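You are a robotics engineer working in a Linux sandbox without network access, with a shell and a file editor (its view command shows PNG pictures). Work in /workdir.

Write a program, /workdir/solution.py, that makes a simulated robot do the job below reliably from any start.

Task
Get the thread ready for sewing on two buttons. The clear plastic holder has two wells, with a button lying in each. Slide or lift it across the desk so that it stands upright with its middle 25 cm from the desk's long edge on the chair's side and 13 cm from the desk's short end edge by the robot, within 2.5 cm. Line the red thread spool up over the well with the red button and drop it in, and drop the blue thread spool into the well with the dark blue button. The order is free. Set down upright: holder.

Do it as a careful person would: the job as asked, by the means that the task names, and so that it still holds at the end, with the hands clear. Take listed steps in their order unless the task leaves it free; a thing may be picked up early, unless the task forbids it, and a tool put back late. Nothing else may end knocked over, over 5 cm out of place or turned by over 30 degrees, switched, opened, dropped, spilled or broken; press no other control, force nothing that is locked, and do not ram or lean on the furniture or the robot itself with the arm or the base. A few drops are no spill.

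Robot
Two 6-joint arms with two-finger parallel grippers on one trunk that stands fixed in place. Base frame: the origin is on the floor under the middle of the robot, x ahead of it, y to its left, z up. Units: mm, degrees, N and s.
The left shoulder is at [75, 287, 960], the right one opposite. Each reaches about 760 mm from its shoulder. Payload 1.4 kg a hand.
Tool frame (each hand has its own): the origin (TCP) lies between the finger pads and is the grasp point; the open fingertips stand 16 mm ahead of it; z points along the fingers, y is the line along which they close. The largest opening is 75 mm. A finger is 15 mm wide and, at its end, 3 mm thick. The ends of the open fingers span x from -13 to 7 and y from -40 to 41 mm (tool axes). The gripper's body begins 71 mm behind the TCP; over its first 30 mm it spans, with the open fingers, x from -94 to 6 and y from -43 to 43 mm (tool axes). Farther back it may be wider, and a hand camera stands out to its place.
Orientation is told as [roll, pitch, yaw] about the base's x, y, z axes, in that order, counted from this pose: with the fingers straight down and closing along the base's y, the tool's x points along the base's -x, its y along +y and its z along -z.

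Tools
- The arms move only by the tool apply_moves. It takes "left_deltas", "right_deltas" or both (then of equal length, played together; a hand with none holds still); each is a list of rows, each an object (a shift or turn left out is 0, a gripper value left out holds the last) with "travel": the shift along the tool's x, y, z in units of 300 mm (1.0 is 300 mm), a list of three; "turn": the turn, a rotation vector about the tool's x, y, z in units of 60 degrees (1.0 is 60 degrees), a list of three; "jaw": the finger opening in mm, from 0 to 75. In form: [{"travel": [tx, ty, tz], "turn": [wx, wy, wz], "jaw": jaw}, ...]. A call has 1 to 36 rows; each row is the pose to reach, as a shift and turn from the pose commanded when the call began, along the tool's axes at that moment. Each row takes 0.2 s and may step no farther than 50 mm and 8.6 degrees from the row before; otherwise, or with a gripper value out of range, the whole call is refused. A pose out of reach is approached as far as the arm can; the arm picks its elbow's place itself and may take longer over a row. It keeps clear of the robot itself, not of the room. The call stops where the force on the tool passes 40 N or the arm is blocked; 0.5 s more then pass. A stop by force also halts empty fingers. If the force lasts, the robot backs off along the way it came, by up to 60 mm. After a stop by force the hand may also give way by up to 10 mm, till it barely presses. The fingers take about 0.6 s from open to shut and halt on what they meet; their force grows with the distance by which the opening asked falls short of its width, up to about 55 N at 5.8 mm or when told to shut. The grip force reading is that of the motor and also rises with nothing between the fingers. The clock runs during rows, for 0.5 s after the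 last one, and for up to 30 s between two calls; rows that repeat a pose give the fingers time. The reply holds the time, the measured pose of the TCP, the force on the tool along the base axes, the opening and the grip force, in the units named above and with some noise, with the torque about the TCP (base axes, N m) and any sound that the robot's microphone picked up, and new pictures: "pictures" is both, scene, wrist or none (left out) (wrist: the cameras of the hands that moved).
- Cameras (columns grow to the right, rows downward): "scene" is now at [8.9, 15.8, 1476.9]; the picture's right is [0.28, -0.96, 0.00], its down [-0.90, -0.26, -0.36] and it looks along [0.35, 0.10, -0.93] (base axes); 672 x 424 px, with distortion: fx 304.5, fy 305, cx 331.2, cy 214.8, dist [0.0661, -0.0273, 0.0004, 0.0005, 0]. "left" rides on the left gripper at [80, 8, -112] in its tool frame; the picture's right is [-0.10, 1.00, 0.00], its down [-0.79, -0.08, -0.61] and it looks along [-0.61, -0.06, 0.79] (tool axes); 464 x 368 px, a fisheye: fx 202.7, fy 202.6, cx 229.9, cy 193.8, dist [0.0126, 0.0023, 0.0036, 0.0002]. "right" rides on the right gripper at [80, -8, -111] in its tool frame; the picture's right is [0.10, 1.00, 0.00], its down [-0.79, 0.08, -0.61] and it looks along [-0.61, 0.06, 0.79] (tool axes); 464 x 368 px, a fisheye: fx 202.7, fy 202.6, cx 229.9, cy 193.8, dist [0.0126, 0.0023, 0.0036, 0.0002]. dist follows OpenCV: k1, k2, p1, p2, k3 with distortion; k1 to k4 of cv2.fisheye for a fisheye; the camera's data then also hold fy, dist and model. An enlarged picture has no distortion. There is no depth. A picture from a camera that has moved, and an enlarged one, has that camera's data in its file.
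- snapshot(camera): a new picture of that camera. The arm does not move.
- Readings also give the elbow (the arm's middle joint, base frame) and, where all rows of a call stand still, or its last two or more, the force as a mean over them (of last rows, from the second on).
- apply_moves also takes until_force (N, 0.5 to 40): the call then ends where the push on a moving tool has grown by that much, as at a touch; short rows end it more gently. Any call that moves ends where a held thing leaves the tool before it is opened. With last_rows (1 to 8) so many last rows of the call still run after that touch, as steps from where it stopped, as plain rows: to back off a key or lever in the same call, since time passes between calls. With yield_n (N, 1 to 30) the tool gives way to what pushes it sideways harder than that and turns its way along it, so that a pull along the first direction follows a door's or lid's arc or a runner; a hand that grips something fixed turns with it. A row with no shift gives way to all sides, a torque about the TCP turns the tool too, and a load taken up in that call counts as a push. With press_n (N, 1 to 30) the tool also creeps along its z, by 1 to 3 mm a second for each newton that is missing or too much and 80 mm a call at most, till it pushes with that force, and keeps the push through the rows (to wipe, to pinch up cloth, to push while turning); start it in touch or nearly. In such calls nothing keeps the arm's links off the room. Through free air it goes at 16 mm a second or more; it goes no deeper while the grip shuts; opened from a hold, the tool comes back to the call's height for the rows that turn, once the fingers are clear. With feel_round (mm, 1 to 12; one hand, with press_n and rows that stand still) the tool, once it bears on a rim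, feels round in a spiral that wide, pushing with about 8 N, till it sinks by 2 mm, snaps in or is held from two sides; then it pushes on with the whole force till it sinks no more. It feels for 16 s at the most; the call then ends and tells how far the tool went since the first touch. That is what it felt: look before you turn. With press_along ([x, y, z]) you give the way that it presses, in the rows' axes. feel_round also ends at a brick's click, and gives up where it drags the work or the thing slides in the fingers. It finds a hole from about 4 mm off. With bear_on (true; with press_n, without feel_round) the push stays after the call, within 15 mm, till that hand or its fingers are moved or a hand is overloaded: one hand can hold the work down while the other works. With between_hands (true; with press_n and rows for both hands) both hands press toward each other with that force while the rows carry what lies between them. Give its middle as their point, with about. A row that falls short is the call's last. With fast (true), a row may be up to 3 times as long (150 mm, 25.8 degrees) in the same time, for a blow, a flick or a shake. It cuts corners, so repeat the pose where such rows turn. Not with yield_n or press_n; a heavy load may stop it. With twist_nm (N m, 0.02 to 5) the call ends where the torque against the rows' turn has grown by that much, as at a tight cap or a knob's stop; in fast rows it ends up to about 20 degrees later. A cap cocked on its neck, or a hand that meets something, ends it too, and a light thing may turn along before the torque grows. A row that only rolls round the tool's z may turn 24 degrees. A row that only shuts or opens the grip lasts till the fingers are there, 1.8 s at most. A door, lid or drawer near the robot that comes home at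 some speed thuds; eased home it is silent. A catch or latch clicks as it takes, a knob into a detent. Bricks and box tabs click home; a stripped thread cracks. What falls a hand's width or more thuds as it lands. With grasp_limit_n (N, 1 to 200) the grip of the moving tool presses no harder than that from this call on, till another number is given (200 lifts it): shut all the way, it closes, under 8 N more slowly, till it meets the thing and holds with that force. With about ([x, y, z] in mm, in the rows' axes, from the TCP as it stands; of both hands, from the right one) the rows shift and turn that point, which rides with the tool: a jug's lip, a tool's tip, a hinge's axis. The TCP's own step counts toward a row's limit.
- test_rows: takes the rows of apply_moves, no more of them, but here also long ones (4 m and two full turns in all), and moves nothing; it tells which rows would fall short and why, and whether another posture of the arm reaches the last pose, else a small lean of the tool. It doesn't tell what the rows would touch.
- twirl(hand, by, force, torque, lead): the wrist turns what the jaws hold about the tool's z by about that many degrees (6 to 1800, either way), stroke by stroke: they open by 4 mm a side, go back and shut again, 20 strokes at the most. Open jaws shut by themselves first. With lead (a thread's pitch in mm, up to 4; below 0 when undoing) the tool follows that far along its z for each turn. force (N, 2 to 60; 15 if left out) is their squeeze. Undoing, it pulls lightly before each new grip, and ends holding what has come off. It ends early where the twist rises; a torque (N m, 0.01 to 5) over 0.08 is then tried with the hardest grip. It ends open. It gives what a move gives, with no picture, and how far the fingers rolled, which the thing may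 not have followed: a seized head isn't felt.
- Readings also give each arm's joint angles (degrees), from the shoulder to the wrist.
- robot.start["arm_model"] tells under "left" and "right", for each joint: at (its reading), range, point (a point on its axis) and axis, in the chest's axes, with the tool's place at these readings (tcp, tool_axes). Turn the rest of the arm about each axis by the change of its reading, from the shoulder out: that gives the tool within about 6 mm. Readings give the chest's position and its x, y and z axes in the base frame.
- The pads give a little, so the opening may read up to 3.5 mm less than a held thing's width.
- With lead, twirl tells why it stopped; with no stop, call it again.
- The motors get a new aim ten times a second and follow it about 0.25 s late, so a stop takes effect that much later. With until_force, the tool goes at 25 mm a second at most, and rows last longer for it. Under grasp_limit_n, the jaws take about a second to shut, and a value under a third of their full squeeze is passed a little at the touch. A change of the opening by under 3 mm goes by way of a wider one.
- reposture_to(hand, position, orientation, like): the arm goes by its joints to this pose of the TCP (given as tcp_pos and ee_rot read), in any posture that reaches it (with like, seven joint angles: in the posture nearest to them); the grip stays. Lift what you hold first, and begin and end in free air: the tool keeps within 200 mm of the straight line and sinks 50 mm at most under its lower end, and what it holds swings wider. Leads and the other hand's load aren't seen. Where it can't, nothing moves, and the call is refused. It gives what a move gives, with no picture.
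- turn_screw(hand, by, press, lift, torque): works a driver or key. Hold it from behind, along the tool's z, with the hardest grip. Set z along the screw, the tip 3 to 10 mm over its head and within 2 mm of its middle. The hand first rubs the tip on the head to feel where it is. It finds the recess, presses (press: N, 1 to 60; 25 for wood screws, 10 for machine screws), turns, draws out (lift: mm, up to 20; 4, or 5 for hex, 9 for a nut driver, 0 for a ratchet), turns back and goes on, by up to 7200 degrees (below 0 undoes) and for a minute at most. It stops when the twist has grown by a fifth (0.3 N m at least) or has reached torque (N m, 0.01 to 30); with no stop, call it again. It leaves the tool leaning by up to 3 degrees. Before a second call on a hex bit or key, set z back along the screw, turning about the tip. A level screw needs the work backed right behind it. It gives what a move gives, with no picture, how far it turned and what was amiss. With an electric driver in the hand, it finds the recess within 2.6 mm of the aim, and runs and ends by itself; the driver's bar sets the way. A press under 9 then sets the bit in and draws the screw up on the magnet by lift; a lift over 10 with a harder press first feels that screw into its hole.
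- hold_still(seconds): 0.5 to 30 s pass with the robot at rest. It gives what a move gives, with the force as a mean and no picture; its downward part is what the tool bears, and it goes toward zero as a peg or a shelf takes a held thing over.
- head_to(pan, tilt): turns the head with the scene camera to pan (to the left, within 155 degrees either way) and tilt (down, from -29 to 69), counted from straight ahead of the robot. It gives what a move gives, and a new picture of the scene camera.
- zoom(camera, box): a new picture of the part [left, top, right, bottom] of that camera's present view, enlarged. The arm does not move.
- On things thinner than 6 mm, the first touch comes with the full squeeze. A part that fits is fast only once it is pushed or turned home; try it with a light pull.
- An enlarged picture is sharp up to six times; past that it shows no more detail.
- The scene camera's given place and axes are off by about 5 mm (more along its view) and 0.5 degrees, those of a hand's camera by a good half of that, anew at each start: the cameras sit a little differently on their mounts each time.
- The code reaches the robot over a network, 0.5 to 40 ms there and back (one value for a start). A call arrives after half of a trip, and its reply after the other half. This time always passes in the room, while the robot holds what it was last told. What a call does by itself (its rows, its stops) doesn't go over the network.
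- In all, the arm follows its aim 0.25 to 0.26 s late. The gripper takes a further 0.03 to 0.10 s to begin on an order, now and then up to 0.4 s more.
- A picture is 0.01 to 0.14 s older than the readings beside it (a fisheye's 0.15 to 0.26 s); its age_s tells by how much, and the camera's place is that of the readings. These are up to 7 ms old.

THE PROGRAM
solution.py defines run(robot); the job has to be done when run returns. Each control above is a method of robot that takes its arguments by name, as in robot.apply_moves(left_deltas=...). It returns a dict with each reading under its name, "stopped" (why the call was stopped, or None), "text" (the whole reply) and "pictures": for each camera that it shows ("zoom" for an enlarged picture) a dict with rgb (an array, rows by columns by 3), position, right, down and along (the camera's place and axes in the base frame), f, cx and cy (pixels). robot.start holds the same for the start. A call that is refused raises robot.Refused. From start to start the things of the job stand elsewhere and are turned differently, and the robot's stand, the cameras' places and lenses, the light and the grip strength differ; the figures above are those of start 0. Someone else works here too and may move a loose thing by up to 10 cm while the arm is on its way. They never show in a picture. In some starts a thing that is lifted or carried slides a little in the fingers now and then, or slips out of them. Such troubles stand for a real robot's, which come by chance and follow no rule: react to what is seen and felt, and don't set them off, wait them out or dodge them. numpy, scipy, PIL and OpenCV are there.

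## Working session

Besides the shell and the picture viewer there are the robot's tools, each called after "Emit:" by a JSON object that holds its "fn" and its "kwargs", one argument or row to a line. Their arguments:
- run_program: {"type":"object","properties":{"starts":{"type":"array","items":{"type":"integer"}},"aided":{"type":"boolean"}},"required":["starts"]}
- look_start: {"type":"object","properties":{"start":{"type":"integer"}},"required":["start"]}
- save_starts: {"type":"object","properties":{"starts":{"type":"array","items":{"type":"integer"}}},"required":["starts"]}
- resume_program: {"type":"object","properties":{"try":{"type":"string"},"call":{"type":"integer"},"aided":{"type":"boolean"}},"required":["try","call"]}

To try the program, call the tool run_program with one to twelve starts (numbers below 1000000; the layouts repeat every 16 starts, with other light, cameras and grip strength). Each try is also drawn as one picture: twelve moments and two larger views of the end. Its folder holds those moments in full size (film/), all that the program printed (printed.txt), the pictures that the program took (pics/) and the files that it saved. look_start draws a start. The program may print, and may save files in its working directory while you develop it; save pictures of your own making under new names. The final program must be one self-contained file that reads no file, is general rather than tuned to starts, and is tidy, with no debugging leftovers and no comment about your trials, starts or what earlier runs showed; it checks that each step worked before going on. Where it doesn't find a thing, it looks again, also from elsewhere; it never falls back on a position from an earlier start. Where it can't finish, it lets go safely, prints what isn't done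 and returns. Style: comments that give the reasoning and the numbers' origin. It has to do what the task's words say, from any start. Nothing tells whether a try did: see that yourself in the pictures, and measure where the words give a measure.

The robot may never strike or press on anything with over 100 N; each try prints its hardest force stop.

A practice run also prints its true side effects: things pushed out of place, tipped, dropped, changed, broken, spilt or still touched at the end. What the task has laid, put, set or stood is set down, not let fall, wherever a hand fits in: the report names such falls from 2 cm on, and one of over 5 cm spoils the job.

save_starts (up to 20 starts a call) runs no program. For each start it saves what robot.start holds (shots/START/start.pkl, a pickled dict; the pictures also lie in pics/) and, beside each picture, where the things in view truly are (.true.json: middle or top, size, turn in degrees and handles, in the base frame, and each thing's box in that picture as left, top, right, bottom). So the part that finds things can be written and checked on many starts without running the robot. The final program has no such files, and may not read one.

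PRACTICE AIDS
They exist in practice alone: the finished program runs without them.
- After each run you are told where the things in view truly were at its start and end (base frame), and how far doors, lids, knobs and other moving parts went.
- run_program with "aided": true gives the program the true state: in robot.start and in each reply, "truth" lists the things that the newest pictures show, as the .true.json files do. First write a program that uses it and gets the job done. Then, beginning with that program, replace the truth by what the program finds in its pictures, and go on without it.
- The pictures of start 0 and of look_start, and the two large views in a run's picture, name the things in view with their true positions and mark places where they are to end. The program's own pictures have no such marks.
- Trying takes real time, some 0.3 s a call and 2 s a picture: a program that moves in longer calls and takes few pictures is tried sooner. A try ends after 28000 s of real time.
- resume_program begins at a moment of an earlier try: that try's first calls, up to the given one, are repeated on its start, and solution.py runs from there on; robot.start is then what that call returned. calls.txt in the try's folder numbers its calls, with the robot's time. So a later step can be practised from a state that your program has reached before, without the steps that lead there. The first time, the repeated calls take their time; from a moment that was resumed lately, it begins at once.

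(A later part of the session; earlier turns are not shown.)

```bash
cd /workdir/dev; cat p7_job.py
```

```text
from p6_arm import *
#--8<--
# ---------------------------------------------------------------- surveying the desk
class Head:
    def __init__(self, link):
        self.link, self.wide = link, None

    def aim(self, pan, tilt):
        self.wide = View(self.link.call("head_to", pan=pan, tilt=tilt)["pictures"]["scene"])

    def zoom(self, points):
        """An enlarged picture that holds these points."""
        uv, size = self.wide.project(points), self.wide.size
        middle = (uv.min(0) + uv.max(0)) / 2
        half = size / 2 * np.clip((np.ptp(uv, axis=0) / size).max(), 1 / 5.5, 1)
        middle = np.clip(middle, half, size - half)
        box = [int(round(c)) for c in (*(middle - half), *(middle + half))]
        return View(self.link.call("zoom", camera="scene", box=box)["pictures"]["zoom"])

    def tiles(self, desk):
        """The work area in two overlapping pictures, enlarged about twice: its far and near part."""
        grid = desk.point(np.c_[tuple(choices(np.linspace(-20, WALL_U, 16), np.linspace(-20, MACHINE_V, 11)))])
        rows = self.wide.project(grid)[:, 1]
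        middle, overlap = (rows.min() + rows.max()) / 2, 0.1 * np.ptp(rows)
        return [self.zoom(grid[rows < middle + overlap]), self.zoom(grid[rows > middle - overlap])]


def find_clutter(tiles, world):
    """Points on whatever else lies on the desk: places much darker in some colour than their surroundings."""
    uv = np.stack(np.meshgrid(np.arange(12, WALL_U, 2.0), np.arange(12, MACHINE_V, 2.0), indexing="ij"), -1)
    points = world.desk.point(uv) + 5 * UP
    top = np.ones(uv.shape[:2] + (3,), np.float32)
    for view in tiles:
        pixels = view.project(points)
        shown = view.inside(pixels)
        top[shown] = np.stack([sample(view.tone[..., c], pixels[shown]) for c in range(3)], -1)
    top = np.clip(top * 170, 1, 255).astype(np.uint8)
    dark = ndimage.binary_opening((top / cv2.medianBlur(top, 41)).min(-1) < 0.66, np.ones((2, 2)))
    dark[1::2], dark[:, 1::2] = False, False
    points = points[dark]
    # Leave out the holder and the spools: all that the camera sees through or right beside them.
    # A spool stands up to 70 mm high in its well, that is 9 % of the way to the camera.
    sights = points[:, None] + (tiles[0].position - points)[:, None] * np.linspace(0, 0.09, 14)[:, None]
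    own = [world.holder.gap(sights if world.loaded else sights[:, :1]).min(1) < 6]
    own += [spool.gap(sights).min(1) < 12 for spool in world.spools.values()]
    return points[~np.any(own, 0)]


def find_coloured(views, desk):
    """The best fitting spool and button of each colour in the work area, and all patches of their size."""
    spools, buttons, patches = {}, {}, []
    for view in views:
        for blob in find_blobs(view, "red") + find_blobs(view, "blue"):
            centre = blob.place(DESK_Z + 15)
            area = blob.area(centre)
            if not (desk.in_work_area(centre, 5) and view.inside(blob.pixels, 3).all() and 60 < area < 2200):
                continue
            # A button shows up to 380 square mm; a lying spool 500 to 1300, a standing one from 150.
            fits = ([fit_button(blob)] if area < 430 else []) + ([fit_spool(blob)] if area > 150 else [])
            thing, support = fits[0] if fits[0][1] > 0.7 else max(fits, key=lambda fit: fit[1])
            D.log("blob", blob.colour, centre, round(area), type(thing).__name__, thing.centre, [f[1] for f in fits])  #DBG
            found = spools if isinstance(thing, Spool) else buttons
            found.setdefault(blob.colour, []).append((support, thing))
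            patches.append(blob)
    spools, buttons = ({colour: [thing for support, thing in sorted(fits, key=lambda fit: -fit[0]) if support > 0.55]
                        for colour, fits in found.items()} for found in (spools, buttons))
    return spools, {colour: found[0] for colour, found in buttons.items() if found}, patches


def find_holder(closer, last, buttons, patches):
    """The holder is too faint to search the whole desk for; it is sought round what lies in it.
    closer(points) gives a picture of a place. Gives the holder with the picture that shows it."""
    guesses = []
    if len(buttons) == 2:
        red, blue = buttons["red"].centre, buttons["blue"].centre
        yaw = np.degrees(np.arctan2(*(blue - red)[1::-1]))
        guesses.append([((red + blue) / 2, yaw + k, 19) for k in range(-39, 40, 3)])
    if last is not None:
        guesses.append([(last.centre, last.yaw + k, 16) for k in range(-12, 13, 3)])
    seeds = []
    for seed in [button.centre for button in buttons.values()] + [patch.place(DESK_Z + 25) for patch in patches]:
        if all(np.linalg.norm((seed - other)[:2]) > 15 for other in seeds):
            seeds.append(seed)
            guesses.append([(seed + WELL_OFFSET * direction(yaw), yaw, 19) for yaw in range(0, 360, 4)])
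    for guess in guesses:
        corners = np.vstack([np.vstack(Holder(centre, yaw).corners()) for centre, yaw, _ in guess])
        view = closer(np.vstack([corners + [14, 14, 0], corners - [14, 14, 0]]))
        holder, support = search_holder(view, guess)
        D.log("holder search", holder.centre, holder.yaw, support)  #DBG
        if support > 0.68:
            if last is not None:    # keep its two ends told apart as they were
                holder = Holder(holder.centre, last.yaw + wrap(holder.yaw - last.yaw, 180))
            return holder, view
    return None, None


def look_into_wells(world, view):
    """Note the buttons that lie open and the spools that are in the holder."""
    holder = world.holder
    for colour in COLOURS:
        inside = [blob for blob in find_blobs(view, colour) if holder.gap(blob.place(DESK_Z + 20)) < 0]
        area = sum(blob.area(holder.centre) for blob in inside)
        fits = [fit_button(blob) for blob in inside if blob.area(holder.centre) > 30]
        button, support = max(fits, key=lambda fit: fit[1], default=(None, 0))
        D.log("in holder", colour, round(area), support)  #DBG
        if support > 0.6 and area < 430:
            world.buttons[colour] = button
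            side = int(np.sign(holder.local(button.centre)[0]))
            world.well_side = {c: side if c == colour else -side for c in COLOURS}
        # A spool that leans toward the camera shows little but its white end, yet hides its button.
        elif colour not in world.spools and area > (15 if colour in world.dropped else 430):
            patch = max(inside, key=lambda blob: len(blob.pixels))
            world.loaded[colour] = int(np.sign(holder.local(patch.place(DESK_Z + 30))[0]))


def survey(world, views, closer, last_holder):
    """Add to the world what these pictures show of the holder, its contents and the spools."""
    spools, buttons, patches = find_coloured(views, world.desk)
    holder, view = find_holder(closer, world.holder or last_holder, buttons, patches)
    world.holder = world.holder or holder
    for colour, fits in spools.items():
        # A spool on the desk has its middle at least its radius away from the holder.
        fits = [spool for spool in fits if world.holder is None or world.holder.gap(spool.centre) > 6]
        if fits and colour not in world.loaded:
            world.spools.setdefault(colour, fits[0])
    if holder is not None:
        look_into_wells(world, view)
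    D.view = view  #DBG


# ---------------------------------------------------------------- the job
GOAL_TOLERANCE = 13.0       # half of the 25 mm allowed; the other half is for the camera's error
HOLDER_GRIP_N, SPOOL_GRIP_N = 40, 35
DIRECT_COST = 9.0           # a dearer grasp is at the edge of reach or hemmed in: fetch the spool first
HEAD_LOOKS = ((25, 0, 60), (55, 12, 64), (55, -14, 52))     # the arms' swing, the head's pan and tilt
HAND_LOOKS = {"left": (230, 270), "right": (400, 120)}      # u, v of the places that the hands look from


class Job:
    def __init__(self, robot):
        self.link = Link(robot)
        self.arms = [Arm(self.link, side) for side in ("left", "right")]
        self.head = Head(self.link)
        self.world = None
        self.alarms = 0
        self.fetches = {colour: 0 for colour in COLOURS}

    def carrier(self):
        return next((arm for arm in self.arms if arm.hold), None)

    # -- looking
    def look(self):
        """Survey the desk anew. While something is missing, look again: with the head turned and the
        arms swung farther aside, then with the hands' cameras from over the desk."""
        last, world = self.world, None
        for swing, pan, tilt in HEAD_LOOKS:
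            for arm in self.arms:
                arm.park(last, swing)
            self.head.aim(pan, tilt)
            desk = last.desk if last else find_desk(self.head.wide)
            if desk is None:
                continue
            tiles = self.head.tiles(desk)
            step, _, _ = fit_edges(lambda x: [(view, desk.moved(x)) for view in tiles],
                                   np.zeros(3), [9, 9, 2], (10, 7, 4, 3))
            self.world = world = World(desk.moved(step), last)
            survey(world, tiles, self.head.zoom, last and last.holder)
            if world.holder:
                world.clutter = find_clutter(tiles, world)
                last = world
            D.survey(world, tiles)  #DBG
            if world.complete():
                return
        if world is None:
            raise Trouble("the desk's corner isn't in sight")
        for arm in self.arms:
            place = world.desk.point(HAND_LOOKS[arm.side]) + 190 * UP
            heading = np.degrees(np.arctan2(*(place - arm.kinematics.points[0])[1::-1]))
            arm.travel_to(place, hand_axes(heading, -10), world, jaw=SPOOL_OPENING)
            view = locate_hand(arm, world, world.desk, arm.look())[1]
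            arm.park(world)
            survey(world, [view], lambda points: view, last and last.holder)
            D.survey(world, [view])  #DBG
            if world.complete():
                return

    def look_for_holder(self, arm):
        """With a spool in hand: wait where it was taken, so that it stays over the desk, and find
        the holder with the head's camera."""
        world, grasp = self.world, arm.hold.grasp
        places = arm.reachable(grasp.place + np.outer(range(140, 30, -10), UP), grasp.axes)
        arm.travel_to(places[0] if len(places) else grasp.place + 40 * UP, grasp.axes, world, 0.7)
        found = World(world.desk, world)
        self.head.aim(*HEAD_LOOKS[0][1:])
        survey(found, self.head.tiles(world.desk), self.head.zoom, world.holder)
        D.survey(found, [])  #DBG
        if found.holder:
            world.holder, world.buttons, world.well_side = found.holder, found.buttons, found.well_side
        return found.holder is not None

    def sight(self, arm, colour=None):
        """See where the hand is, and the spool of that colour or else the holder."""
        world, view = self.world, arm.look()
        if arm.hold:
            arm.hold.check(view)
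        target = world.spools[colour] if colour else world.holder
        thing, _, amiss = locate_hand(arm, world, target, view)
        if colour:
            world.spools[colour] = thing
        else:
            world.buttons = {c: Button(c, thing.point(target.local(b.centre))) for c, b in world.buttons.items()}
            world.holder = thing
        # A thing may also just be hidden from this side, so that isn't believed for ever.
        if amiss and not arm.hold and self.alarms < 3:
            self.alarms += 1
            raise Trouble("something isn't where it was")
        return thing.centre - target.centre

    def take_up_pose(self, grasp, heights, colour, replan):
        """Bring the open fingers down round a thing in stages. At each, see where hand and thing
        are and plan again; at the bottom, see that they are in place."""
        arm = grasp.arm
        for height in heights:
            # At the edge of its reach the arm has less room upward.
            places = arm.reachable(grasp.place + np.outer(np.arange(height, 25, -10), grasp.back), grasp.axes)
            if not len(places):
                raise Trouble("the hand can't get over the thing")
            place, axes = arm.pose()
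            if np.linalg.norm((places[0] - place)[:2]) > 45 or np.linalg.norm(turn_of(grasp.axes @ axes.T)) > 25:
                arm.travel_to(places[0], grasp.axes, self.world, jaw=grasp.opening)
            arm.settle(places[0], grasp.axes, 3.0 if height == heights[-1] else 6.0, jaw=grasp.opening)
            self.sight(arm, colour)
            grasp = replan(grasp)
            D.grasp(grasp)  #DBG
            if not np.isfinite(grasp.cost):
                raise Trouble("no grasp is left from here")
        height = (arm.pose()[0] - grasp.place) @ grasp.back
        arm.settle(grasp.place + height * grasp.back, grasp.axes, 2.5)
        for _ in range(2):
            touched = arm.lower(grasp.place, grasp.axes, grasp.back, 12)
            grasp.place = grasp.place + self.sight(arm, colour)
            miss = grasp.place - arm.pose()[0]
            D.log("miss", miss, touched)  #DBG
            if np.linalg.norm(miss[:2]) < 4 and (touched or miss[2] > -3):
                break
            if not touched:
                arm.settle(at_height(grasp.place, arm.pose()[0][2] + 1), grasp.axes, 2.0, 0.2)
        if np.linalg.norm(miss[:2]) > 8 or miss[2] < -11:
            raise Trouble("the fingers don't get to their place")
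        return grasp

    # -- the holder
    def holder_miss(self):
        return float(np.linalg.norm(self.world.holder.centre - self.world.goal()))

    def shut_in(self, colour, place):
        """Whether no hand could take up this spool, were the holder at that place."""
        world = self.world.with_holder_at(place)
        return all(plan(arm, world, colour).cost > 20 for plan in (plan_fetch_grasp, plan_spool_grasp) for arm in self.arms)

    def move_holder(self, goal):
        """Pinch the holder, carry it there and set it down; tells whether a hand can reach so far."""
        world = self.world
        grasp = min((plan_pinch(arm, world, goal) for arm in self.arms), key=lambda g: g.cost)
        if not np.isfinite(grasp.cost):
            return False
        arm, path = grasp.arm, plan_holder_path(world, goal)
        D.grasp(grasp); D.log("path", path)  #DBG
        self.take_up_pose(grasp, (85, 52), None, lambda last: plan_pinch(arm, world, goal, last))
        width = arm.grip(0, HOLDER_GRIP_N)
        D.log("pinch width", width, arm.reading("grip_force"))  #DBG
        if not PINCH_WIDTHS[0] < width < PINCH_WIDTHS[1]:
            raise Trouble("the fingers didn't get hold of the holder")
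        self.sight(arm)
        place, axes = arm.pose()
        here, hold = world.holder.centre, place - world.holder.centre
        # It is carried just clear of the desk: should it slip, it then only drops a centimetre.
        # With no way round the low things on the desk, it goes over them.
        lift = (12 if path else 30) * UP
        try:
            arm.settle(place + lift, axes, 4.0, 0.2)
            D.shot(self, arm)  #DBG
            for corner in path or [goal]:
                # In stretches, because the hand's height drifts by some mm as the arm folds.
                for stop in np.linspace(here, corner, int(np.linalg.norm(corner - here) / 70) + 2)[1:]:
                    arm.move(stop + hold + lift, axes, 0.25)
                    D.log("carry", arm.pose()[0] - stop - hold, arm.reading("width"), arm.reading("force"))  #DBG
                here = corner
            arm.settle(at_height(goal + hold, arm.pose()[0][2]), axes, 3.0, 0.2)
        finally:
            if arm.reading("width") > PINCH_WIDTHS[0]:
                arm.lower(at_height(arm.pose()[0], place[2]), axes, UP, 5, 20)
                world.holder = Holder(arm.pose()[0] - hold, world.holder.yaw)
            D.log("set down", arm.pose()[0] - goal - hold, arm.reading("width"))  #DBG
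            D.shot(self, arm)  #DBG
            arm.grip(PINCH_OPENING)
        return True

    # -- the spools
    def pick_spool(self, grasp, colour, plan):
        world, arm = self.world, grasp.arm
        grasp = self.take_up_pose(grasp, (130, 70, 36), colour, lambda last: plan(arm, world, colour, last))
        width = arm.grip(0, SPOOL_GRIP_N)
        D.log("spool width", width, arm.reading("grip_force"))  #DBG
        if not grasp.opening - 26 < width < grasp.opening - 12:     # the opening was 18 mm over the spool's size
            raise Trouble(f"the fingers missed the {colour} spool")
        arm.hold = Hold(grasp, world.spools.pop(colour), width)
        arm.settle(arm.pose()[0] + 25 * grasp.back, arm.pose()[1], 6.0, 0.3)

    def put_down(self, spot):
        """Set the held spool down on the desk."""
        arm = spot.arm
        if not np.isfinite(spot.cost):
            spot = arm.hold.grasp
        places = arm.reachable(spot.place + np.outer(range(130, 20, -10), UP), spot.axes)
        arm.travel_to(places[0] if len(places) else spot.place + 30 * UP, spot.axes, self.world, 0.7)
        arm.settle(spot.place + 25 * UP, spot.axes, 5.0)
        arm.lower(spot.place, spot.axes, UP, 6, 20)
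        D.shot(self, arm)  #DBG
        arm.grip(spot.opening)
        arm.hold = None

    def fetch_spool(self, colour, to_beat):
        """Put a spool down at a place where its grasp will cost less than this, if there is one."""
        world = self.world
        grasp = min((plan_fetch_grasp(arm, world, colour) for arm in self.arms), key=lambda g: g.cost)
        if not np.isfinite(grasp.cost) or plan_spot(grasp, world.spools[colour], self.arms, world).cost >= to_beat:
            return False
        D.grasp(grasp)  #DBG
        self.pick_spool(grasp, colour, plan_fetch_grasp)
        self.fetches[colour] += 1
        self.put_down(plan_spot(grasp.arm.hold.grasp, grasp.arm.hold.taken, self.arms, world))
        return True

    def drop_in(self, arm):
        """Stand the held spool over its well, with its lower end in the mouth, and let go."""
        world, hold, colour = self.world, arm.hold, arm.hold.spool.colour
        hold.check(arm.look())
        release = plan_release(arm, world, colour, hold.spool.centre, hold.spool.axis, arm.joints())
        D.grasp(release)  #DBG
        if not np.isfinite(release.cost):
            raise Trouble(f"the {colour} spool can't be stood over its well")
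        axes = release.axes

        def place():
            return release_places(world, colour, axes[None], hold.spool.centre, hold.spool.axis)[0]

        over = arm.reachable(place() + np.outer(range(65, 30, -5), UP), axes)
        arm.travel_to(over[0] if len(over) else place() + 45 * UP, axes, world, 0.7)
        self.sight(arm)
        arm.settle(place() + 30 * UP, axes, 3.0, 0.3)
        self.sight(arm)
        arm.settle(place() + 26 * UP, axes, 2.5, 0.3)
        for _ in range(3):
            touched = arm.lower(place(), axes, UP, 9)
            self.sight(arm)
            miss = place() - arm.pose()[0]
            lean = np.degrees(np.arccos(-(arm.pose()[1] @ hold.spool.axis)[2]))
            D.log("release miss", miss, lean, touched)  #DBG
            if lean > 38 or miss[2] < -14:
                break
            if np.linalg.norm(miss[:2]) < 5:    # an upright spool has 11 mm to spare all round
                D.shot(self, arm)  #DBG
                arm.grip(DROP_OPENING)
                arm.hold = None
                world.dropped.add(colour)
                return
            arm.settle(place() + 3 * UP, axes, 2.5, 0.2)
        raise Trouble(f"the {colour} spool doesn't line up with its well")

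    def load_spool(self, colour, in_the_way):
        """Tells whether there was anything to be done with this spool."""
        grasp = min((plan_spool_grasp(arm, self.world, colour) for arm in self.arms), key=lambda g: g.cost)
        D.grasp(grasp)  #DBG
        if grasp.cost > DIRECT_COST and self.fetches[colour] < 2:
            if self.fetch_spool(colour, np.inf if in_the_way else min(grasp.cost - 3, 50)):
                return True
        if np.isfinite(grasp.cost):
            self.pick_spool(grasp, colour, plan_spool_grasp)
            self.drop_in(grasp.arm)
        return np.isfinite(grasp.cost)

    # -- the whole
    def step(self):
        """Look, and do the next thing that is to be done and can be; tells whether there was one."""
        arm = self.carrier()
        if arm:
            if arm.hold.tries < 2 and self.look_for_holder(arm):
                arm.hold.tries += 1
                self.drop_in(arm)
            else:
                self.put_down(plan_spot(arm.hold.grasp, arm.hold.taken, self.arms, self.world))
            return True
        self.look()
        world = self.world
        if not (world.holder and world.well_side):
            raise Trouble("the holder isn't in sight")
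        if self.holder_miss() > GOAL_TOLERANCE:
            goal = world.goal()
            # First clear away a spool that is in the holder's way, or that it would shut in.
            blocked = plan_holder_path(world, goal) is None
            for colour in sorted(world.spools, key=lambda c: blocked and plan_holder_path(world.without(c), goal) is None):
                if (blocked or self.shut_in(colour, goal)) and self.load_spool(colour, True):
                    return True
            if self.move_holder(goal):
                return True
        if any(self.load_spool(colour, False) for colour in list(world.spools)):
            return True
        # A spool that lies too near the holder to be grasped is freed by setting the holder aside.
        asides = [world.holder.centre + 55 * direction(world.desk.yaw + k) for k in range(0, 360, 45)]
        return any(world.desk.in_work_area(aside, -60) and plan_holder_path(world, aside) and not self.shut_in(colour, aside)
                   and self.move_holder(aside) for colour in world.spools for aside in asides)

    def free_hands(self):
        """After a trouble: open fingers that hold no spool, so that they come away from what they are in."""
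        for arm in self.arms:
            if arm.hold and not arm.hold.lasts():
                arm.hold = None
            if not arm.hold and arm.reading("width") < PINCH_OPENING - 2:
                arm.grip(PINCH_OPENING if arm.reading("width") < 15 else SPOOL_OPENING)

    def undone(self):
        world = self.world
        if world is None or world.holder is None:
            return ["the holder wasn't found"]
        left = [f"the {colour} spool isn't seen in the well with its button" for colour in COLOURS
                if world.loaded.get(colour, 0) != world.well_side.get(colour)]
        if self.holder_miss() > 22:
            left.append(f"the holder stands {self.holder_miss():.0f} mm from its place")
        return left

    def work(self):
        """Three steps do the job when all goes well; each is checked by the next one's look."""
        last_trouble = None
        for _ in range(16):
            try:
                self.free_hands()
                if not self.step():
                    break
            except Trouble as trouble:
                D.log("TROUBLE", trouble)  #DBG
                last_trouble = trouble
                for arm in self.arms:
                    arm.unlucky += [] if arm.parked else [arm.pose()[1]]
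        else:
            self.give_up(last_trouble)
        undone = self.undone()
        print("Not done: " + "; ".join(undone) + "." if undone else "Done.")

    def give_up(self, reason):
        print(f"Giving up: {reason}.")
        for _ in range(3):
            try:
                self.free_hands()
                if self.carrier():
                    self.put_down(self.carrier().hold.grasp)
                return self.look()
            except Trouble as trouble:
                print(f"While letting go: {trouble}.")


def run(robot):
    Job(robot).work()
```

```bash
cd /workdir/dev; cat p1_base.py p2_view.py p3_things.py p4_fit.py
```

```text
import copy

import cv2
import numpy as np
from scipy import ndimage
from scipy.optimize import least_squares
from scipy.spatial import cKDTree
from scipy.spatial.transform import Rotation, Slerp

# ---------------------------------------------------------------- sizes (mm)
DESK_Z = 735.0                  # height of the desk top over the floor
GOAL_UV = np.array([250.0, 130.0])   # from the long edge and the end edge, as the task says
WALL_U = 730.0                  # the wall stands behind the desk's 75 cm depth
MACHINE_V = 450.0               # the sewing machine begins 47 cm from the end edge
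HOLDER_L, HOLDER_W, HOLDER_H = 118.0, 66.0, 105.0
RIM_Z = DESK_Z + HOLDER_H
WELL_OFFSET = 29.5              # from the holder's middle to a well's middle
WELL_HALF = np.array([26.5, 30.0])   # a well is 53 x 60 inside
BUTTON_R, BUTTON_Z = 10.6, DESK_Z + 6.5   # a 22 x 4 button on the 4 mm floor of a well
SPOOL_R, SPOOL_HALF = 15.0, 28.0     # a spool is 30 x 56 over its flanges
THREAD = {"red": (14.3, 22.6), "blue": (11.55, 22.0)}   # radius and half length, as the cameras show them
COLOURS = ("red", "blue")
UP = np.array([0.0, 0.0, 1.0])


# ---------------------------------------------------------------- geometry
def turn(vector):
    """Rotation matrix of a rotation vector in degrees."""
    return Rotation.from_rotvec(np.radians(vector)).as_matrix()


def turn_of(matrix):
    """Rotation vector, in degrees, of a rotation matrix."""
    return np.degrees(Rotation.from_matrix(matrix).as_rotvec())


def direction(yaw):
    return np.array([np.cos(np.radians(yaw)), np.sin(np.radians(yaw)), 0.0])


def unit(v):
    return v / np.linalg.norm(v, axis=-1, keepdims=True)


def wrap(angle, period=360.0):
    return (angle + period / 2) % period - period / 2


def at_height(xy, z):
    return np.array([xy[0], xy[1], z], float)


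def sample(image, uv):
    """Bilinear values of an image at pixel places (..., 2)."""
    flat = np.reshape(uv, (-1, 2))
    values = ndimage.map_coordinates(image, [flat[:, 1], flat[:, 0]], order=1, mode="nearest")
    return values.reshape(np.shape(uv)[:-1])
from p1_base import *
#--8<--
# ---------------------------------------------------------------- pictures
class View:
    """A picture with its camera model."""

    def __init__(self, picture):
        self.rgb = picture["rgb"].astype(np.float32)
        self.size = np.array(self.rgb.shape[1::-1])
        self.position = np.array(picture["position"], float)
        axes = np.array([picture["right"], picture["down"], picture["along"]], float)
        self.axes = Rotation.from_matrix(axes).as_matrix()
        self.f = np.array([picture["f"], picture.get("fy", picture["f"])], float)
        self.centre = np.array([picture["cx"], picture["cy"]], float)
        self.dist = picture.get("dist")
        self.fisheye = picture.get("model") == "fisheye"
        self.hidden = np.zeros(self.rgb.shape[:2], np.float32)      # 1 where the own hand is in the way
        self._balance()

    def _bend(self, xy):
        k1, k2, p1, p2, k3 = self.dist
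        x, y = xy[..., 0], xy[..., 1]
        r2 = np.minimum(x * x + y * y, 2.5)     # the polynomial only holds inside the picture
        k = 1 + k1 * r2 + k2 * r2 ** 2 + k3 * r2 ** 3
        return np.stack([x * k + 2 * p1 * x * y + p2 * (r2 + 2 * x * x),
                         y * k + p1 * (r2 + 2 * y * y) + 2 * p2 * x * y], -1)

    def _fisheye_gain(self, angle):
        return 1 + sum(k * angle ** (2 * i + 2) for i, k in enumerate(self.dist))

    def project(self, points):
        c = (np.asarray(points, float) - self.position) @ self.axes.T
        if self.fisheye:
            r = np.maximum(np.hypot(c[..., 0], c[..., 1]), 1e-9)
            angle = np.arctan2(r, c[..., 2])
            xy = c[..., :2] * (angle * self._fisheye_gain(angle) / r)[..., None]
        else:
            xy = c[..., :2] / np.maximum(c[..., 2:], 1e-3)
            if self.dist is not None:
                xy = self._bend(xy)
        return xy * self.f + self.centre

    def rays(self, uv):
        seen = (np.asarray(uv, float) - self.centre) / self.f
        if self.fisheye:
            angle = r = np.maximum(np.linalg.norm(seen, axis=-1, keepdims=True), 1e-9)
            for _ in range(6):
                angle = r / self._fisheye_gain(angle)
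            return np.concatenate([seen * np.sin(angle) / r, np.cos(angle)], -1) @ self.axes
        xy = seen
        if self.dist is not None:
            for _ in range(8):
                xy = xy + seen - self._bend(xy)
        return unit(np.concatenate([xy, np.ones_like(xy[..., :1])], -1)) @ self.axes

    def on_level(self, uv, z):
        """Where the pixels' rays meet the level z."""
        d = self.rays(uv)
        return self.position + d * (z - self.position[2]) / np.minimum(d[..., 2:], -1e-3)

    def inside(self, uv, margin=2.0):
        ok = np.all((uv >= margin) & (uv <= self.size - 1 - margin), -1)
        if self.fisheye:    # the lens's image circle ends at the picture's sides
            ok &= np.linalg.norm(uv - self.centre, axis=-1) < self.size[0] / 2 - 8 - margin
        return ok

    def px_per_mm(self, point):
        side = unit(np.cross(point - self.position, self.axes[1]))
        return float(np.linalg.norm(self.project(point + side) - self.project(point)))

    def shifted(self, rotation, shift):
        """The same picture with its camera moved by x -> rotation x + shift."""
        other = copy.copy(self)
        other.position = rotation @ self.position + shift
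        other.axes = self.axes @ rotation.T
        return other

    def _balance(self):
        """Divide out the light: the white desk fills the bright, unclipped part of every view."""
        pixels = self.rgb[::3, ::3].reshape(-1, 3)
        unclipped = pixels[pixels.max(1) < 250]
        pixels = unclipped if len(unclipped) > 0.2 * len(pixels) else pixels
        grey = pixels.mean(1)
        white = np.median(pixels[grey >= np.percentile(grey, 65)], 0)
        self.tone = self.rgb / np.maximum(white, 1.0)
        r, g, b = np.moveaxis(cv2.GaussianBlur(self.tone, (0, 0), 0.6), -1, 0)
        self.grey = (r + g + b) / 3
        # The excess of a colour is zero on anything grey, in light or in shadow, and mixes
        # linearly at an outline; its share of the brightness tells the colour itself.
        self.excess = {"red": r - np.maximum(g, b), "blue": b - np.maximum(r, g)}
        self.purity = {"red": self.excess["red"] / (r + 0.08), "blue": self.excess["blue"] / (b + 0.08)}
from p2_view import *
#--8<--
# ---------------------------------------------------------------- models of the things
# Each model gives its edges as a camera sees them: (kind, points, points a little farther out).
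class Desk:
    """u runs from the long edge toward the wall, v from the end edge toward the machine."""

    def __init__(self, corner, yaw):
        self.corner, self.yaw = at_height(corner, DESK_Z), yaw
        self.axes = np.array([direction(yaw), direction(yaw + 90)])

    def moved(self, step):
        return Desk(self.corner[:2] + step[:2], self.yaw + step[2])

    def uv(self, points):
        return (np.asarray(points) - self.corner) @ self.axes.T

    def point(self, uv):
        return self.corner + np.asarray(uv) @ self.axes

    def in_work_area(self, points, margin=0.0):
        uv = self.uv(points)
        return np.all((uv > -margin) & (uv < [WALL_U + margin, MACHINE_V + margin]), -1)

    def edges(self, eye):
        long_edge = self.point([(0, v) for v in np.linspace(15, 430, 30)])
        end_edge = self.point([(u, 0) for u in np.linspace(15, 680, 45)])
        return [("desk", long_edge, long_edge - self.axes[0]), ("desk", end_edge, end_edge - self.axes[1])]


class Button:
    def __init__(self, colour, centre):
        self.colour, self.centre = colour, at_height(centre, BUTTON_Z)

    def moved(self, step):
        return Button(self.colour, self.centre[:2] + step[:2])

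    def edges(self, eye):
        out = np.array([direction(a) for a in range(0, 360, 18)])
        # The side that faces the camera shows its lower edge, the far side its upper one.
        ring = self.centre + BUTTON_R * out - np.outer(out @ unit(eye - self.centre), 1.5 * UP)
        return [(self.colour, ring, ring + out)]


class Spool:
    def __init__(self, colour, centre, axis, size=1.0):
        self.colour, self.centre, self.axis = colour, np.array(centre, float), unit(np.array(axis, float))
        self.size = size    # the thread looks a few per cent larger or smaller with the light

    @property
    def standing(self):
        return abs(self.axis[2]) > 0.7

    @property
    def yaw(self):
        return np.degrees(np.arctan2(self.axis[1], self.axis[0]))

    def moved(self, step):
        size = 1 + step[3] / 100 if len(step) > 3 else 1.0
        return Spool(self.colour, self.centre + [step[0], step[1], 0], turn(step[2] * UP) @ self.axis, size)

    def edges(self, eye):
        """The outline of the thread, less what the nearer flange hides."""
        (r, half), sight = THREAD[self.colour], (eye - self.centre) / self.size
        along = sight @ self.axis
        off = max(np.linalg.norm(sight - along * self.axis), r + 1)
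        front = (sight - along * self.axis) / off
        side = np.cross(self.axis, front)
        angle = np.arccos(r / off) * np.array([-1, -0.6, -0.4, -0.2, 0, 0.2, 0.4, 0.6, 1])
        out = np.outer(np.cos(angle), front) + np.outer(np.sin(angle), side)
        under_flange = np.sqrt(SPOOL_R ** 2 - (r * np.sin(angle)) ** 2) - r * np.cos(angle)
        ends = [sign * np.maximum(half - under_flange * max(sign * along - half, 0) / (off - r), 0) for sign in (-1, 1)]
        found = []
        for sign, end in zip((-1, 1), ends):
            arc = self.centre + self.size * (r * out + np.outer(end, self.axis))[1:-1]
            found.append((self.colour, arc, arc + sign * self.axis))
        for i in (0, -1):
            steps = np.linspace(ends[0][i] + 4, ends[1][i] - 4, 9)
            line = self.centre + self.size * (r * out[i] + np.outer(steps, self.axis))
            found.append((self.colour, line, line + out[i]))
        return found

    def hull(self):
        """Points on the two flanges' rims."""
        a = unit(np.cross(self.axis, [1, 0, 0] if self.standing else UP))
        ring = np.array([turn(self.axis * k) @ a for k in range(0, 360, 30)]) * SPOOL_R
        return np.vstack([self.centre + ring + s * SPOOL_HALF * self.axis for s in (-1, 1)])

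    def gap(self, points):
        """Distance of points from the spool's body."""
        d = points - self.centre
        along = d @ self.axis
        radial = np.linalg.norm(d - along[..., None] * self.axis, axis=-1)
        return box_gap(np.stack([np.abs(along) - SPOOL_HALF, radial - SPOOL_R], -1))


class HeldSpool(Spool):
    """Its axis points to the end that sticks out. The other end lies in the hand's shadow: the
    thread's colour fades out there, but the flange stands black against what is behind it."""

    def edges(self, eye):
        end = self.centre - SPOOL_HALF * self.axis
        along = (eye - end) @ self.axis
        front = unit(eye - end - along * self.axis) * np.sign(along)
        arc = end + SPOOL_R * np.array([turn(self.axis * angle) @ front for angle in range(-45, 46, 15)])
        return super().edges(eye) + [("finger", arc, arc - self.axis)]


class Holder:
    """Its own x runs along the two wells; the origin is the middle of its foot."""
    CORNERS = np.array([(-1, -1), (1, -1), (1, 1), (-1, 1)])
    RIM_HALF = np.array([57.8, 32.0])     # the middle of the rim's top face
    FOOT_HALF = np.array([58.2, 32.2])    # the outline of the walls, whose corners are rounded

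    def __init__(self, centre, yaw):
        self.centre, self.yaw = at_height(centre, DESK_Z), yaw
        self.axes = np.array([direction(yaw), direction(yaw + 90), UP])

    def moved(self, step):
        return Holder(self.centre[:2] + step[:2], self.yaw + step[2])

    def local(self, points):
        return (np.asarray(points) - self.centre) @ self.axes.T

    def point(self, local):
        return self.centre + np.asarray(local, float) @ self.axes

    def corners(self):
        foot = np.c_[self.CORNERS * self.FOOT_HALF, np.zeros(4)]
        rim = np.c_[self.CORNERS * self.RIM_HALF, np.full(4, HOLDER_H)]
        return self.point(foot), self.point(rim)

    def edges(self, eye):
        """The rim shows as a thin line; the rest of the outline as a slight step in tint."""
        foot, rim = self.corners()
        normals = [-self.axes[1], self.axes[0], self.axes[1], -self.axes[0]]
        facing = [(eye - rim[i]) @ normals[i] > 0 for i in range(4)]
        t = np.linspace(0.08, 0.92, 12)[:, None]
        found = []
        for i in range(4):
            j = (i + 1) % 4
            line = rim[i] + t * (rim[j] - rim[i])
            found.append(("rim", line, line + across(line, eye, rim[j] - rim[i])))
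            ends = [(foot[i], foot[j])] if facing[i] else []
            ends += [(foot[j], rim[j])] if facing[i] != facing[j] else []
            for a, b in ends:
                line = a + t * (b - a)
                out = across(line, eye, b - a)
                out *= np.sign(out[0] @ (a - self.point([0, 0, HOLDER_H / 2])))
                found.append(("tint", line, line + out))
        return found

    def gap(self, points):
        """Distance of points from the holder taken as a solid box."""
        half = np.array([HOLDER_L, HOLDER_W, HOLDER_H]) / 2
        return box_gap(np.abs(self.local(points) - [0, 0, half[2]]) - half)


class Fingers:
    """The two fingers' outline as their own camera sees it, in the tool frame.

    The tables hold x, the distance out from the pad, and z, read off the hand cameras' pictures."""
    INNER = np.array([(6, 0, 16), (-4.3, 0, 16), (-18.1, 0, 0), (-30.6, 0, -20), (-44.8, 0, -40)])
    OUTER = np.array([(6, 2.8, 16), (6, 4.7, 6), (6, 6.1, -4), (6, 11.2, -20), (6, 20, -40)])

    def __init__(self, opening):
        self.opening = opening

    def line(self, table, side):
        return (np.asarray(table, float) + [0, self.opening / 2, 0]) * [1, side, 1]

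    def edges(self, eye):
        found, t = [], np.linspace(0.15, 0.85, 4)[:, None]
        for side in (-1, 1):
            for table, outward in ((self.INNER, -side), (self.OUTER, side)):
                corners = self.line(table, side)
                for a, b in zip(corners, corners[1:]):
                    found.append(("finger", a + t * (b - a), a + t * (b - a) + [0, outward, 0]))
            tip = self.line(np.linspace(self.INNER[0], self.OUTER[0], 4), side)
            found.append(("finger", tip, tip + UP))
        return found

    def cover(self, view):
        """The part of the picture that the fingers and the gripper's body hide."""
        mask = np.zeros(view.rgb.shape[:2], np.uint8)
        shapes = [self.line([*self.OUTER[::-1], *self.INNER, (-70, 0, -70), (6, 28, -62)], side)
                  for side in (-1, 1)]
        shapes.append([(6, y, -55) for y in range(-70, 71, 20)] + [(6, 70, -170), (6, -70, -170)])
        for shape in shapes:
            cv2.fillPoly(mask, [np.round(view.project(shape)).astype(np.int32)], 1)
        return cv2.dilate(mask, np.ones((5, 5), np.uint8)).astype(np.float32)


def across(points, eye, tangent):
    return unit(np.cross(points - eye, tangent))


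def box_gap(excess):
    """Signed distance from a box, given by how far each coordinate lies beyond its half size."""
    return np.linalg.norm(np.maximum(excess, 0), axis=-1) + np.minimum(excess.max(-1), 0)
from p3_things import *
from dbg import D
#--8<--
# ---------------------------------------------------------------- fitting models to edges
def edge_response(view, kind, uv, normal):
    """How much the picture looks like an edge of this kind at uv; 1 is a just usable edge."""
    def at(image, offset):
        return sample(image, uv + offset * normal)

    if kind in COLOURS:     # the colour ends
        return (at(view.excess[kind], -1.0) - at(view.excess[kind], 1.0)) / 0.03
    if kind == "desk":      # white ends; the wooden edge band and the floor hold little blue
        inner, outer = at(view.tone[..., 2], -1.0), at(view.tone[..., 2], 1.0)
        return (inner - outer) / 0.07 * (at(view.tone[..., 2], -3.0) > 0.5) * (at(view.grey, 3.0) > 0.17)
    if kind == "finger":    # black ends
        return (at(view.grey, 1.0) - at(view.grey, -1.0)) / 0.08 * (at(view.grey, -1.5) < 0.55)
    here = at(view.grey, 0.0) + 0.05
    if kind == "rim":       # darker or lighter than both its sides
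        return np.abs(at(view.grey, -2.0) + at(view.grey, 2.0) - 2 * at(view.grey, 0.0)) / here / 0.03
    inner, outer = at(view.grey, -1.2), at(view.grey, 1.2)      # the plastic darkens the desk and lightens the floor
    return (outer - inner) * np.where(np.maximum(inner, outer) < 0.5, -1, 1) / here / 0.012


def project_edge(view, points, outside):
    """Pixel places and outward normals of an edge."""
    uv = view.project(points)
    tangent = unit(np.gradient(uv, axis=0) + 1e-9)
    normal = tangent[:, ::-1] * [1, -1]
    flip = np.where(np.sum(normal * (view.project(outside) - uv), -1) < 0, -1, 1)
    return uv, normal * flip[:, None]


def find_edge(view, kind, points, outside, reach):
    """Search along the normals; gives the places found, the normals and which ones are usable."""
    uv, normal = project_edge(view, points, outside)
    offsets = np.arange(-reach, reach + 0.25, 0.5)
    response = edge_response(view, kind, uv[:, None] + offsets[:, None] * normal[:, None], normal[:, None])
    if kind in ("rim", "tint"):     # faint and straight: neighbours along the line back each other
        response = ndimage.uniform_filter1d(np.minimum(response, 8), 3, axis=0, mode="nearest")
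    best = np.argmax(response * (1 - 0.4 * (offsets / reach) ** 2), 1).clip(1, len(offsets) - 2)
    a, b, c = (response[np.arange(len(uv)), best + k] for k in (-1, 0, 1))
    peak = offsets[best] + 0.5 * np.clip((a - c) / np.minimum(2 * (a - 2 * b + c), -1e-9), -1, 1)
    place = uv + peak[:, None] * normal
    visible = view.inside(uv, 3) & (sample(view.hidden, uv) < 0.1) & (sample(view.hidden, place) < 0.1)
    return place, normal, visible, visible & (b > 1) & (np.abs(peak) < reach - 0.4)


def fit_edges(build, start, sigma, reaches):
    """Find the numbers x for which build(x), a list of (view, model), lies on the pictures' edges.

    x is held near zero by sigma. Gives x and, for each pair, how many of the model's edge points
    agree with the picture and how many are in view."""
    x, sigma = np.array(start, float), np.array(sigma, float)
    for reach in reaches:
        pairs = build(x)
        eyes = [view.position for view, _ in pairs]
        found = [[find_edge(view, *edge, reach) for edge in model.edges(eye)]
                 for (view, model), eye in zip(pairs, eyes)]
        place, normal, visible, usable = (np.concatenate([e[k] for f in found for e in f]) for k in range(4))
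        owner = np.concatenate([np.full(len(e[0]), i) for i, f in enumerate(found) for e in f])

        def misses(y):
            uv = []
            for (view, model), eye, f in zip(build(y), eyes, found):
                edges = model.edges(view.position if isinstance(model, Spool) else eye)
                if len(edges) != len(f):
                    return None
                uv.append(view.project(np.concatenate([e[1] for e in edges])))
            return np.sum((np.concatenate(uv) - place) * normal, -1)

        miss = misses(x)
        steps = [misses(x + 0.02 * e) for e in np.eye(len(x))]
        slope = np.array([np.zeros(len(miss)) if s is None else (s - miss) / 0.02 for s in steps]).T
        step = np.zeros(len(x))
        for _ in range(8):
            # Errors along one edge go together, so a point counts as 1.5 px though it is finer.
            weight = usable / 1.5 ** 2 / (1 + ((miss + slope @ step) / max(0.7, reach / 4)) ** 2)
            information = slope.T @ (weight[:, None] * slope) + np.diag(sigma ** -2)
            step = -np.linalg.solve(information, slope.T @ (weight * miss) + x / sigma ** 2)
        x = x + step
    agree = usable & (np.abs(miss + slope @ step) < 1.5)
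    D.spread = np.sqrt(np.diag(np.linalg.inv(information)))  #DBG
    return x, np.bincount(owner, agree), np.bincount(owner, visible)


def refine(view, model, reaches):
    """Fit one thing's place and turn on the desk; gives it and the share of its edges that agree."""
    x, agree, shown = fit_edges(lambda y: [(view, model.moved(y))], np.zeros(3), [30, 30, 30], reaches)
    return model.moved(x), agree[0] / max(shown[0], 12)


# ---------------------------------------------------------------- finding things
def find_desk(view):
    """The corner nearest the robot from which two square, white-on-dark edges run off."""
    step, best = 4.0, (0.0, None)
    grid = np.arange(-500, 1100, step)
    log_white = np.log(view.tone[..., 2] + 0.1)
    for yaw in np.arange(-80, -9, 2.0):
        frame = Desk((0, 0), yaw)
        uv = view.project(frame.point(np.stack(np.meshgrid(grid, grid, indexing="ij"), -1)))
        top = np.where(view.inside(uv), sample(log_white, uv), np.nan)
        rises = []
        for axis, length in ((0, 430), (1, 650)):
            inner, outer = np.roll(top, -2, axis), np.roll(top, 2, axis)
            rise = np.nan_to_num(np.clip(inner - outer, 0, 0.5) * (inner > np.log(0.7)))
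            n = int(length / step)
            rises.append(ndimage.uniform_filter1d(rise, n, 1 - axis, mode="constant", origin=-(n // 2)))
        score = rises[0] * rises[1] * (np.hypot(*np.meshgrid(grid, grid)) < 450)
        i, j = np.unravel_index(np.argmax(score), score.shape)
        if score[i, j] > best[0]:
            best = (score[i, j], Desk(frame.point((grid[i], grid[j])), yaw))
    if best[1] is None:
        return None
    desk, support = refine(view, best[1], (8, 5, 3, 3))
    return desk if support > 0.5 else None


class Blob:
    """A patch of one colour."""

    def __init__(self, view, colour, mask):
        rows, cols = np.nonzero(mask)
        self.view, self.colour = view, colour
        self.pixels = np.c_[cols, rows].astype(float)
        self.uv = self.pixels.mean(0)
        self.purity = float(np.median(view.purity[colour][mask]))
        self.grey = float(np.median(view.grey[mask]))

    def place(self, z):
        return self.view.on_level(self.uv, z)

    def area(self, point):
        """Its size in square mm, were it at that point."""
        return len(self.pixels) / self.view.px_per_mm(point) ** 2


def find_blobs(view, colour):
    """Patches of the thread's or the button's colour.

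    Thread has a purity of 0.5 to 0.7, the red button 0.35 to 0.6 and the dark blue one 0.15 to
    0.35 through the plastic. Wood stays under 0.3, and the hoop's pale blue cloth is bright."""
    if colour == "red":
        seed = (view.purity["red"] > 0.33) & (view.excess["red"] > 0.12)
    else:
        seed = (view.purity["blue"] > 0.13) & (view.excess["blue"] > 0.05) & (view.grey < 0.75)
    labels, _ = ndimage.label(seed)
    blobs = []
    for i, box in enumerate(ndimage.find_objects(labels), 1):
        values = view.excess[colour][box][labels[box] == i]
        if len(values) >= 5:
            mask = (labels == i) & (view.excess[colour] > 0.4 * np.percentile(values, 85))
            blobs.append(Blob(view, colour, mask))
    return blobs


def fit_spool(blob):
    """The spool, lying or standing on the desk, that explains a patch best, and how well."""
    view = blob.view
    centre = blob.place(DESK_Z + SPOOL_R + 5)
    reach = max(3.0, 6 * view.px_per_mm(centre))
    guesses = [Spool(blob.colour, at_height(centre, DESK_Z + SPOOL_R), direction(a)) for a in range(0, 180, 30)]
    guesses.append(Spool(blob.colour, blob.place(DESK_Z + SPOOL_HALF), UP))
    fits = [refine(view, guess, (reach, reach, max(2.5, reach / 2), 2.5)) for guess in guesses]
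    return max(fits, key=lambda fit: fit[1])


def fit_button(blob):
    view = blob.view
    guess = Button(blob.colour, blob.place(BUTTON_Z))
    return refine(view, guess, (max(2.5, 4 * view.px_per_mm(guess.centre)), 2.5))


def holder_score(view, holder, shifts):
    """How well the holder's edges show in the picture, for many shifts of it at once."""
    total = []
    for kind, points, outside in holder.edges(view.position):
        _, normal = project_edge(view, points, outside)
        uv = view.project(points[::2] + shifts[:, None])
        response = np.max([edge_response(view, kind, uv + k * normal[::2], normal[::2]) for k in (-1, 0, 1)], 0)
        total.append((np.clip(response, 0, 3) * view.inside(uv) * (1 - sample(view.hidden, uv))).mean(1))
    return np.mean(total, 0)


def search_holder(view, guesses):
    """Search for the holder's outline round each guess (middle, yaw, mm to either side)."""
    step = 2.5 / view.px_per_mm(at_height(guesses[0][0], RIM_Z))
    peaks = []
    for centre, yaw, spread in guesses:
        offsets = np.arange(-spread, spread + step, step)
        shifts = np.stack(np.meshgrid(offsets, offsets, [0.0]), -1).reshape(-1, 3)
        score = holder_score(view, Holder(centre, yaw), shifts)
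        peaks.append((score.max(), Holder(centre + shifts[score.argmax()], yaw)))
    peaks.sort(key=lambda peak: -peak[0])
    return max((refine(view, holder, (5, 4, 3, 3)) for _, holder in peaks[:4]), key=lambda fit: fit[1])
```

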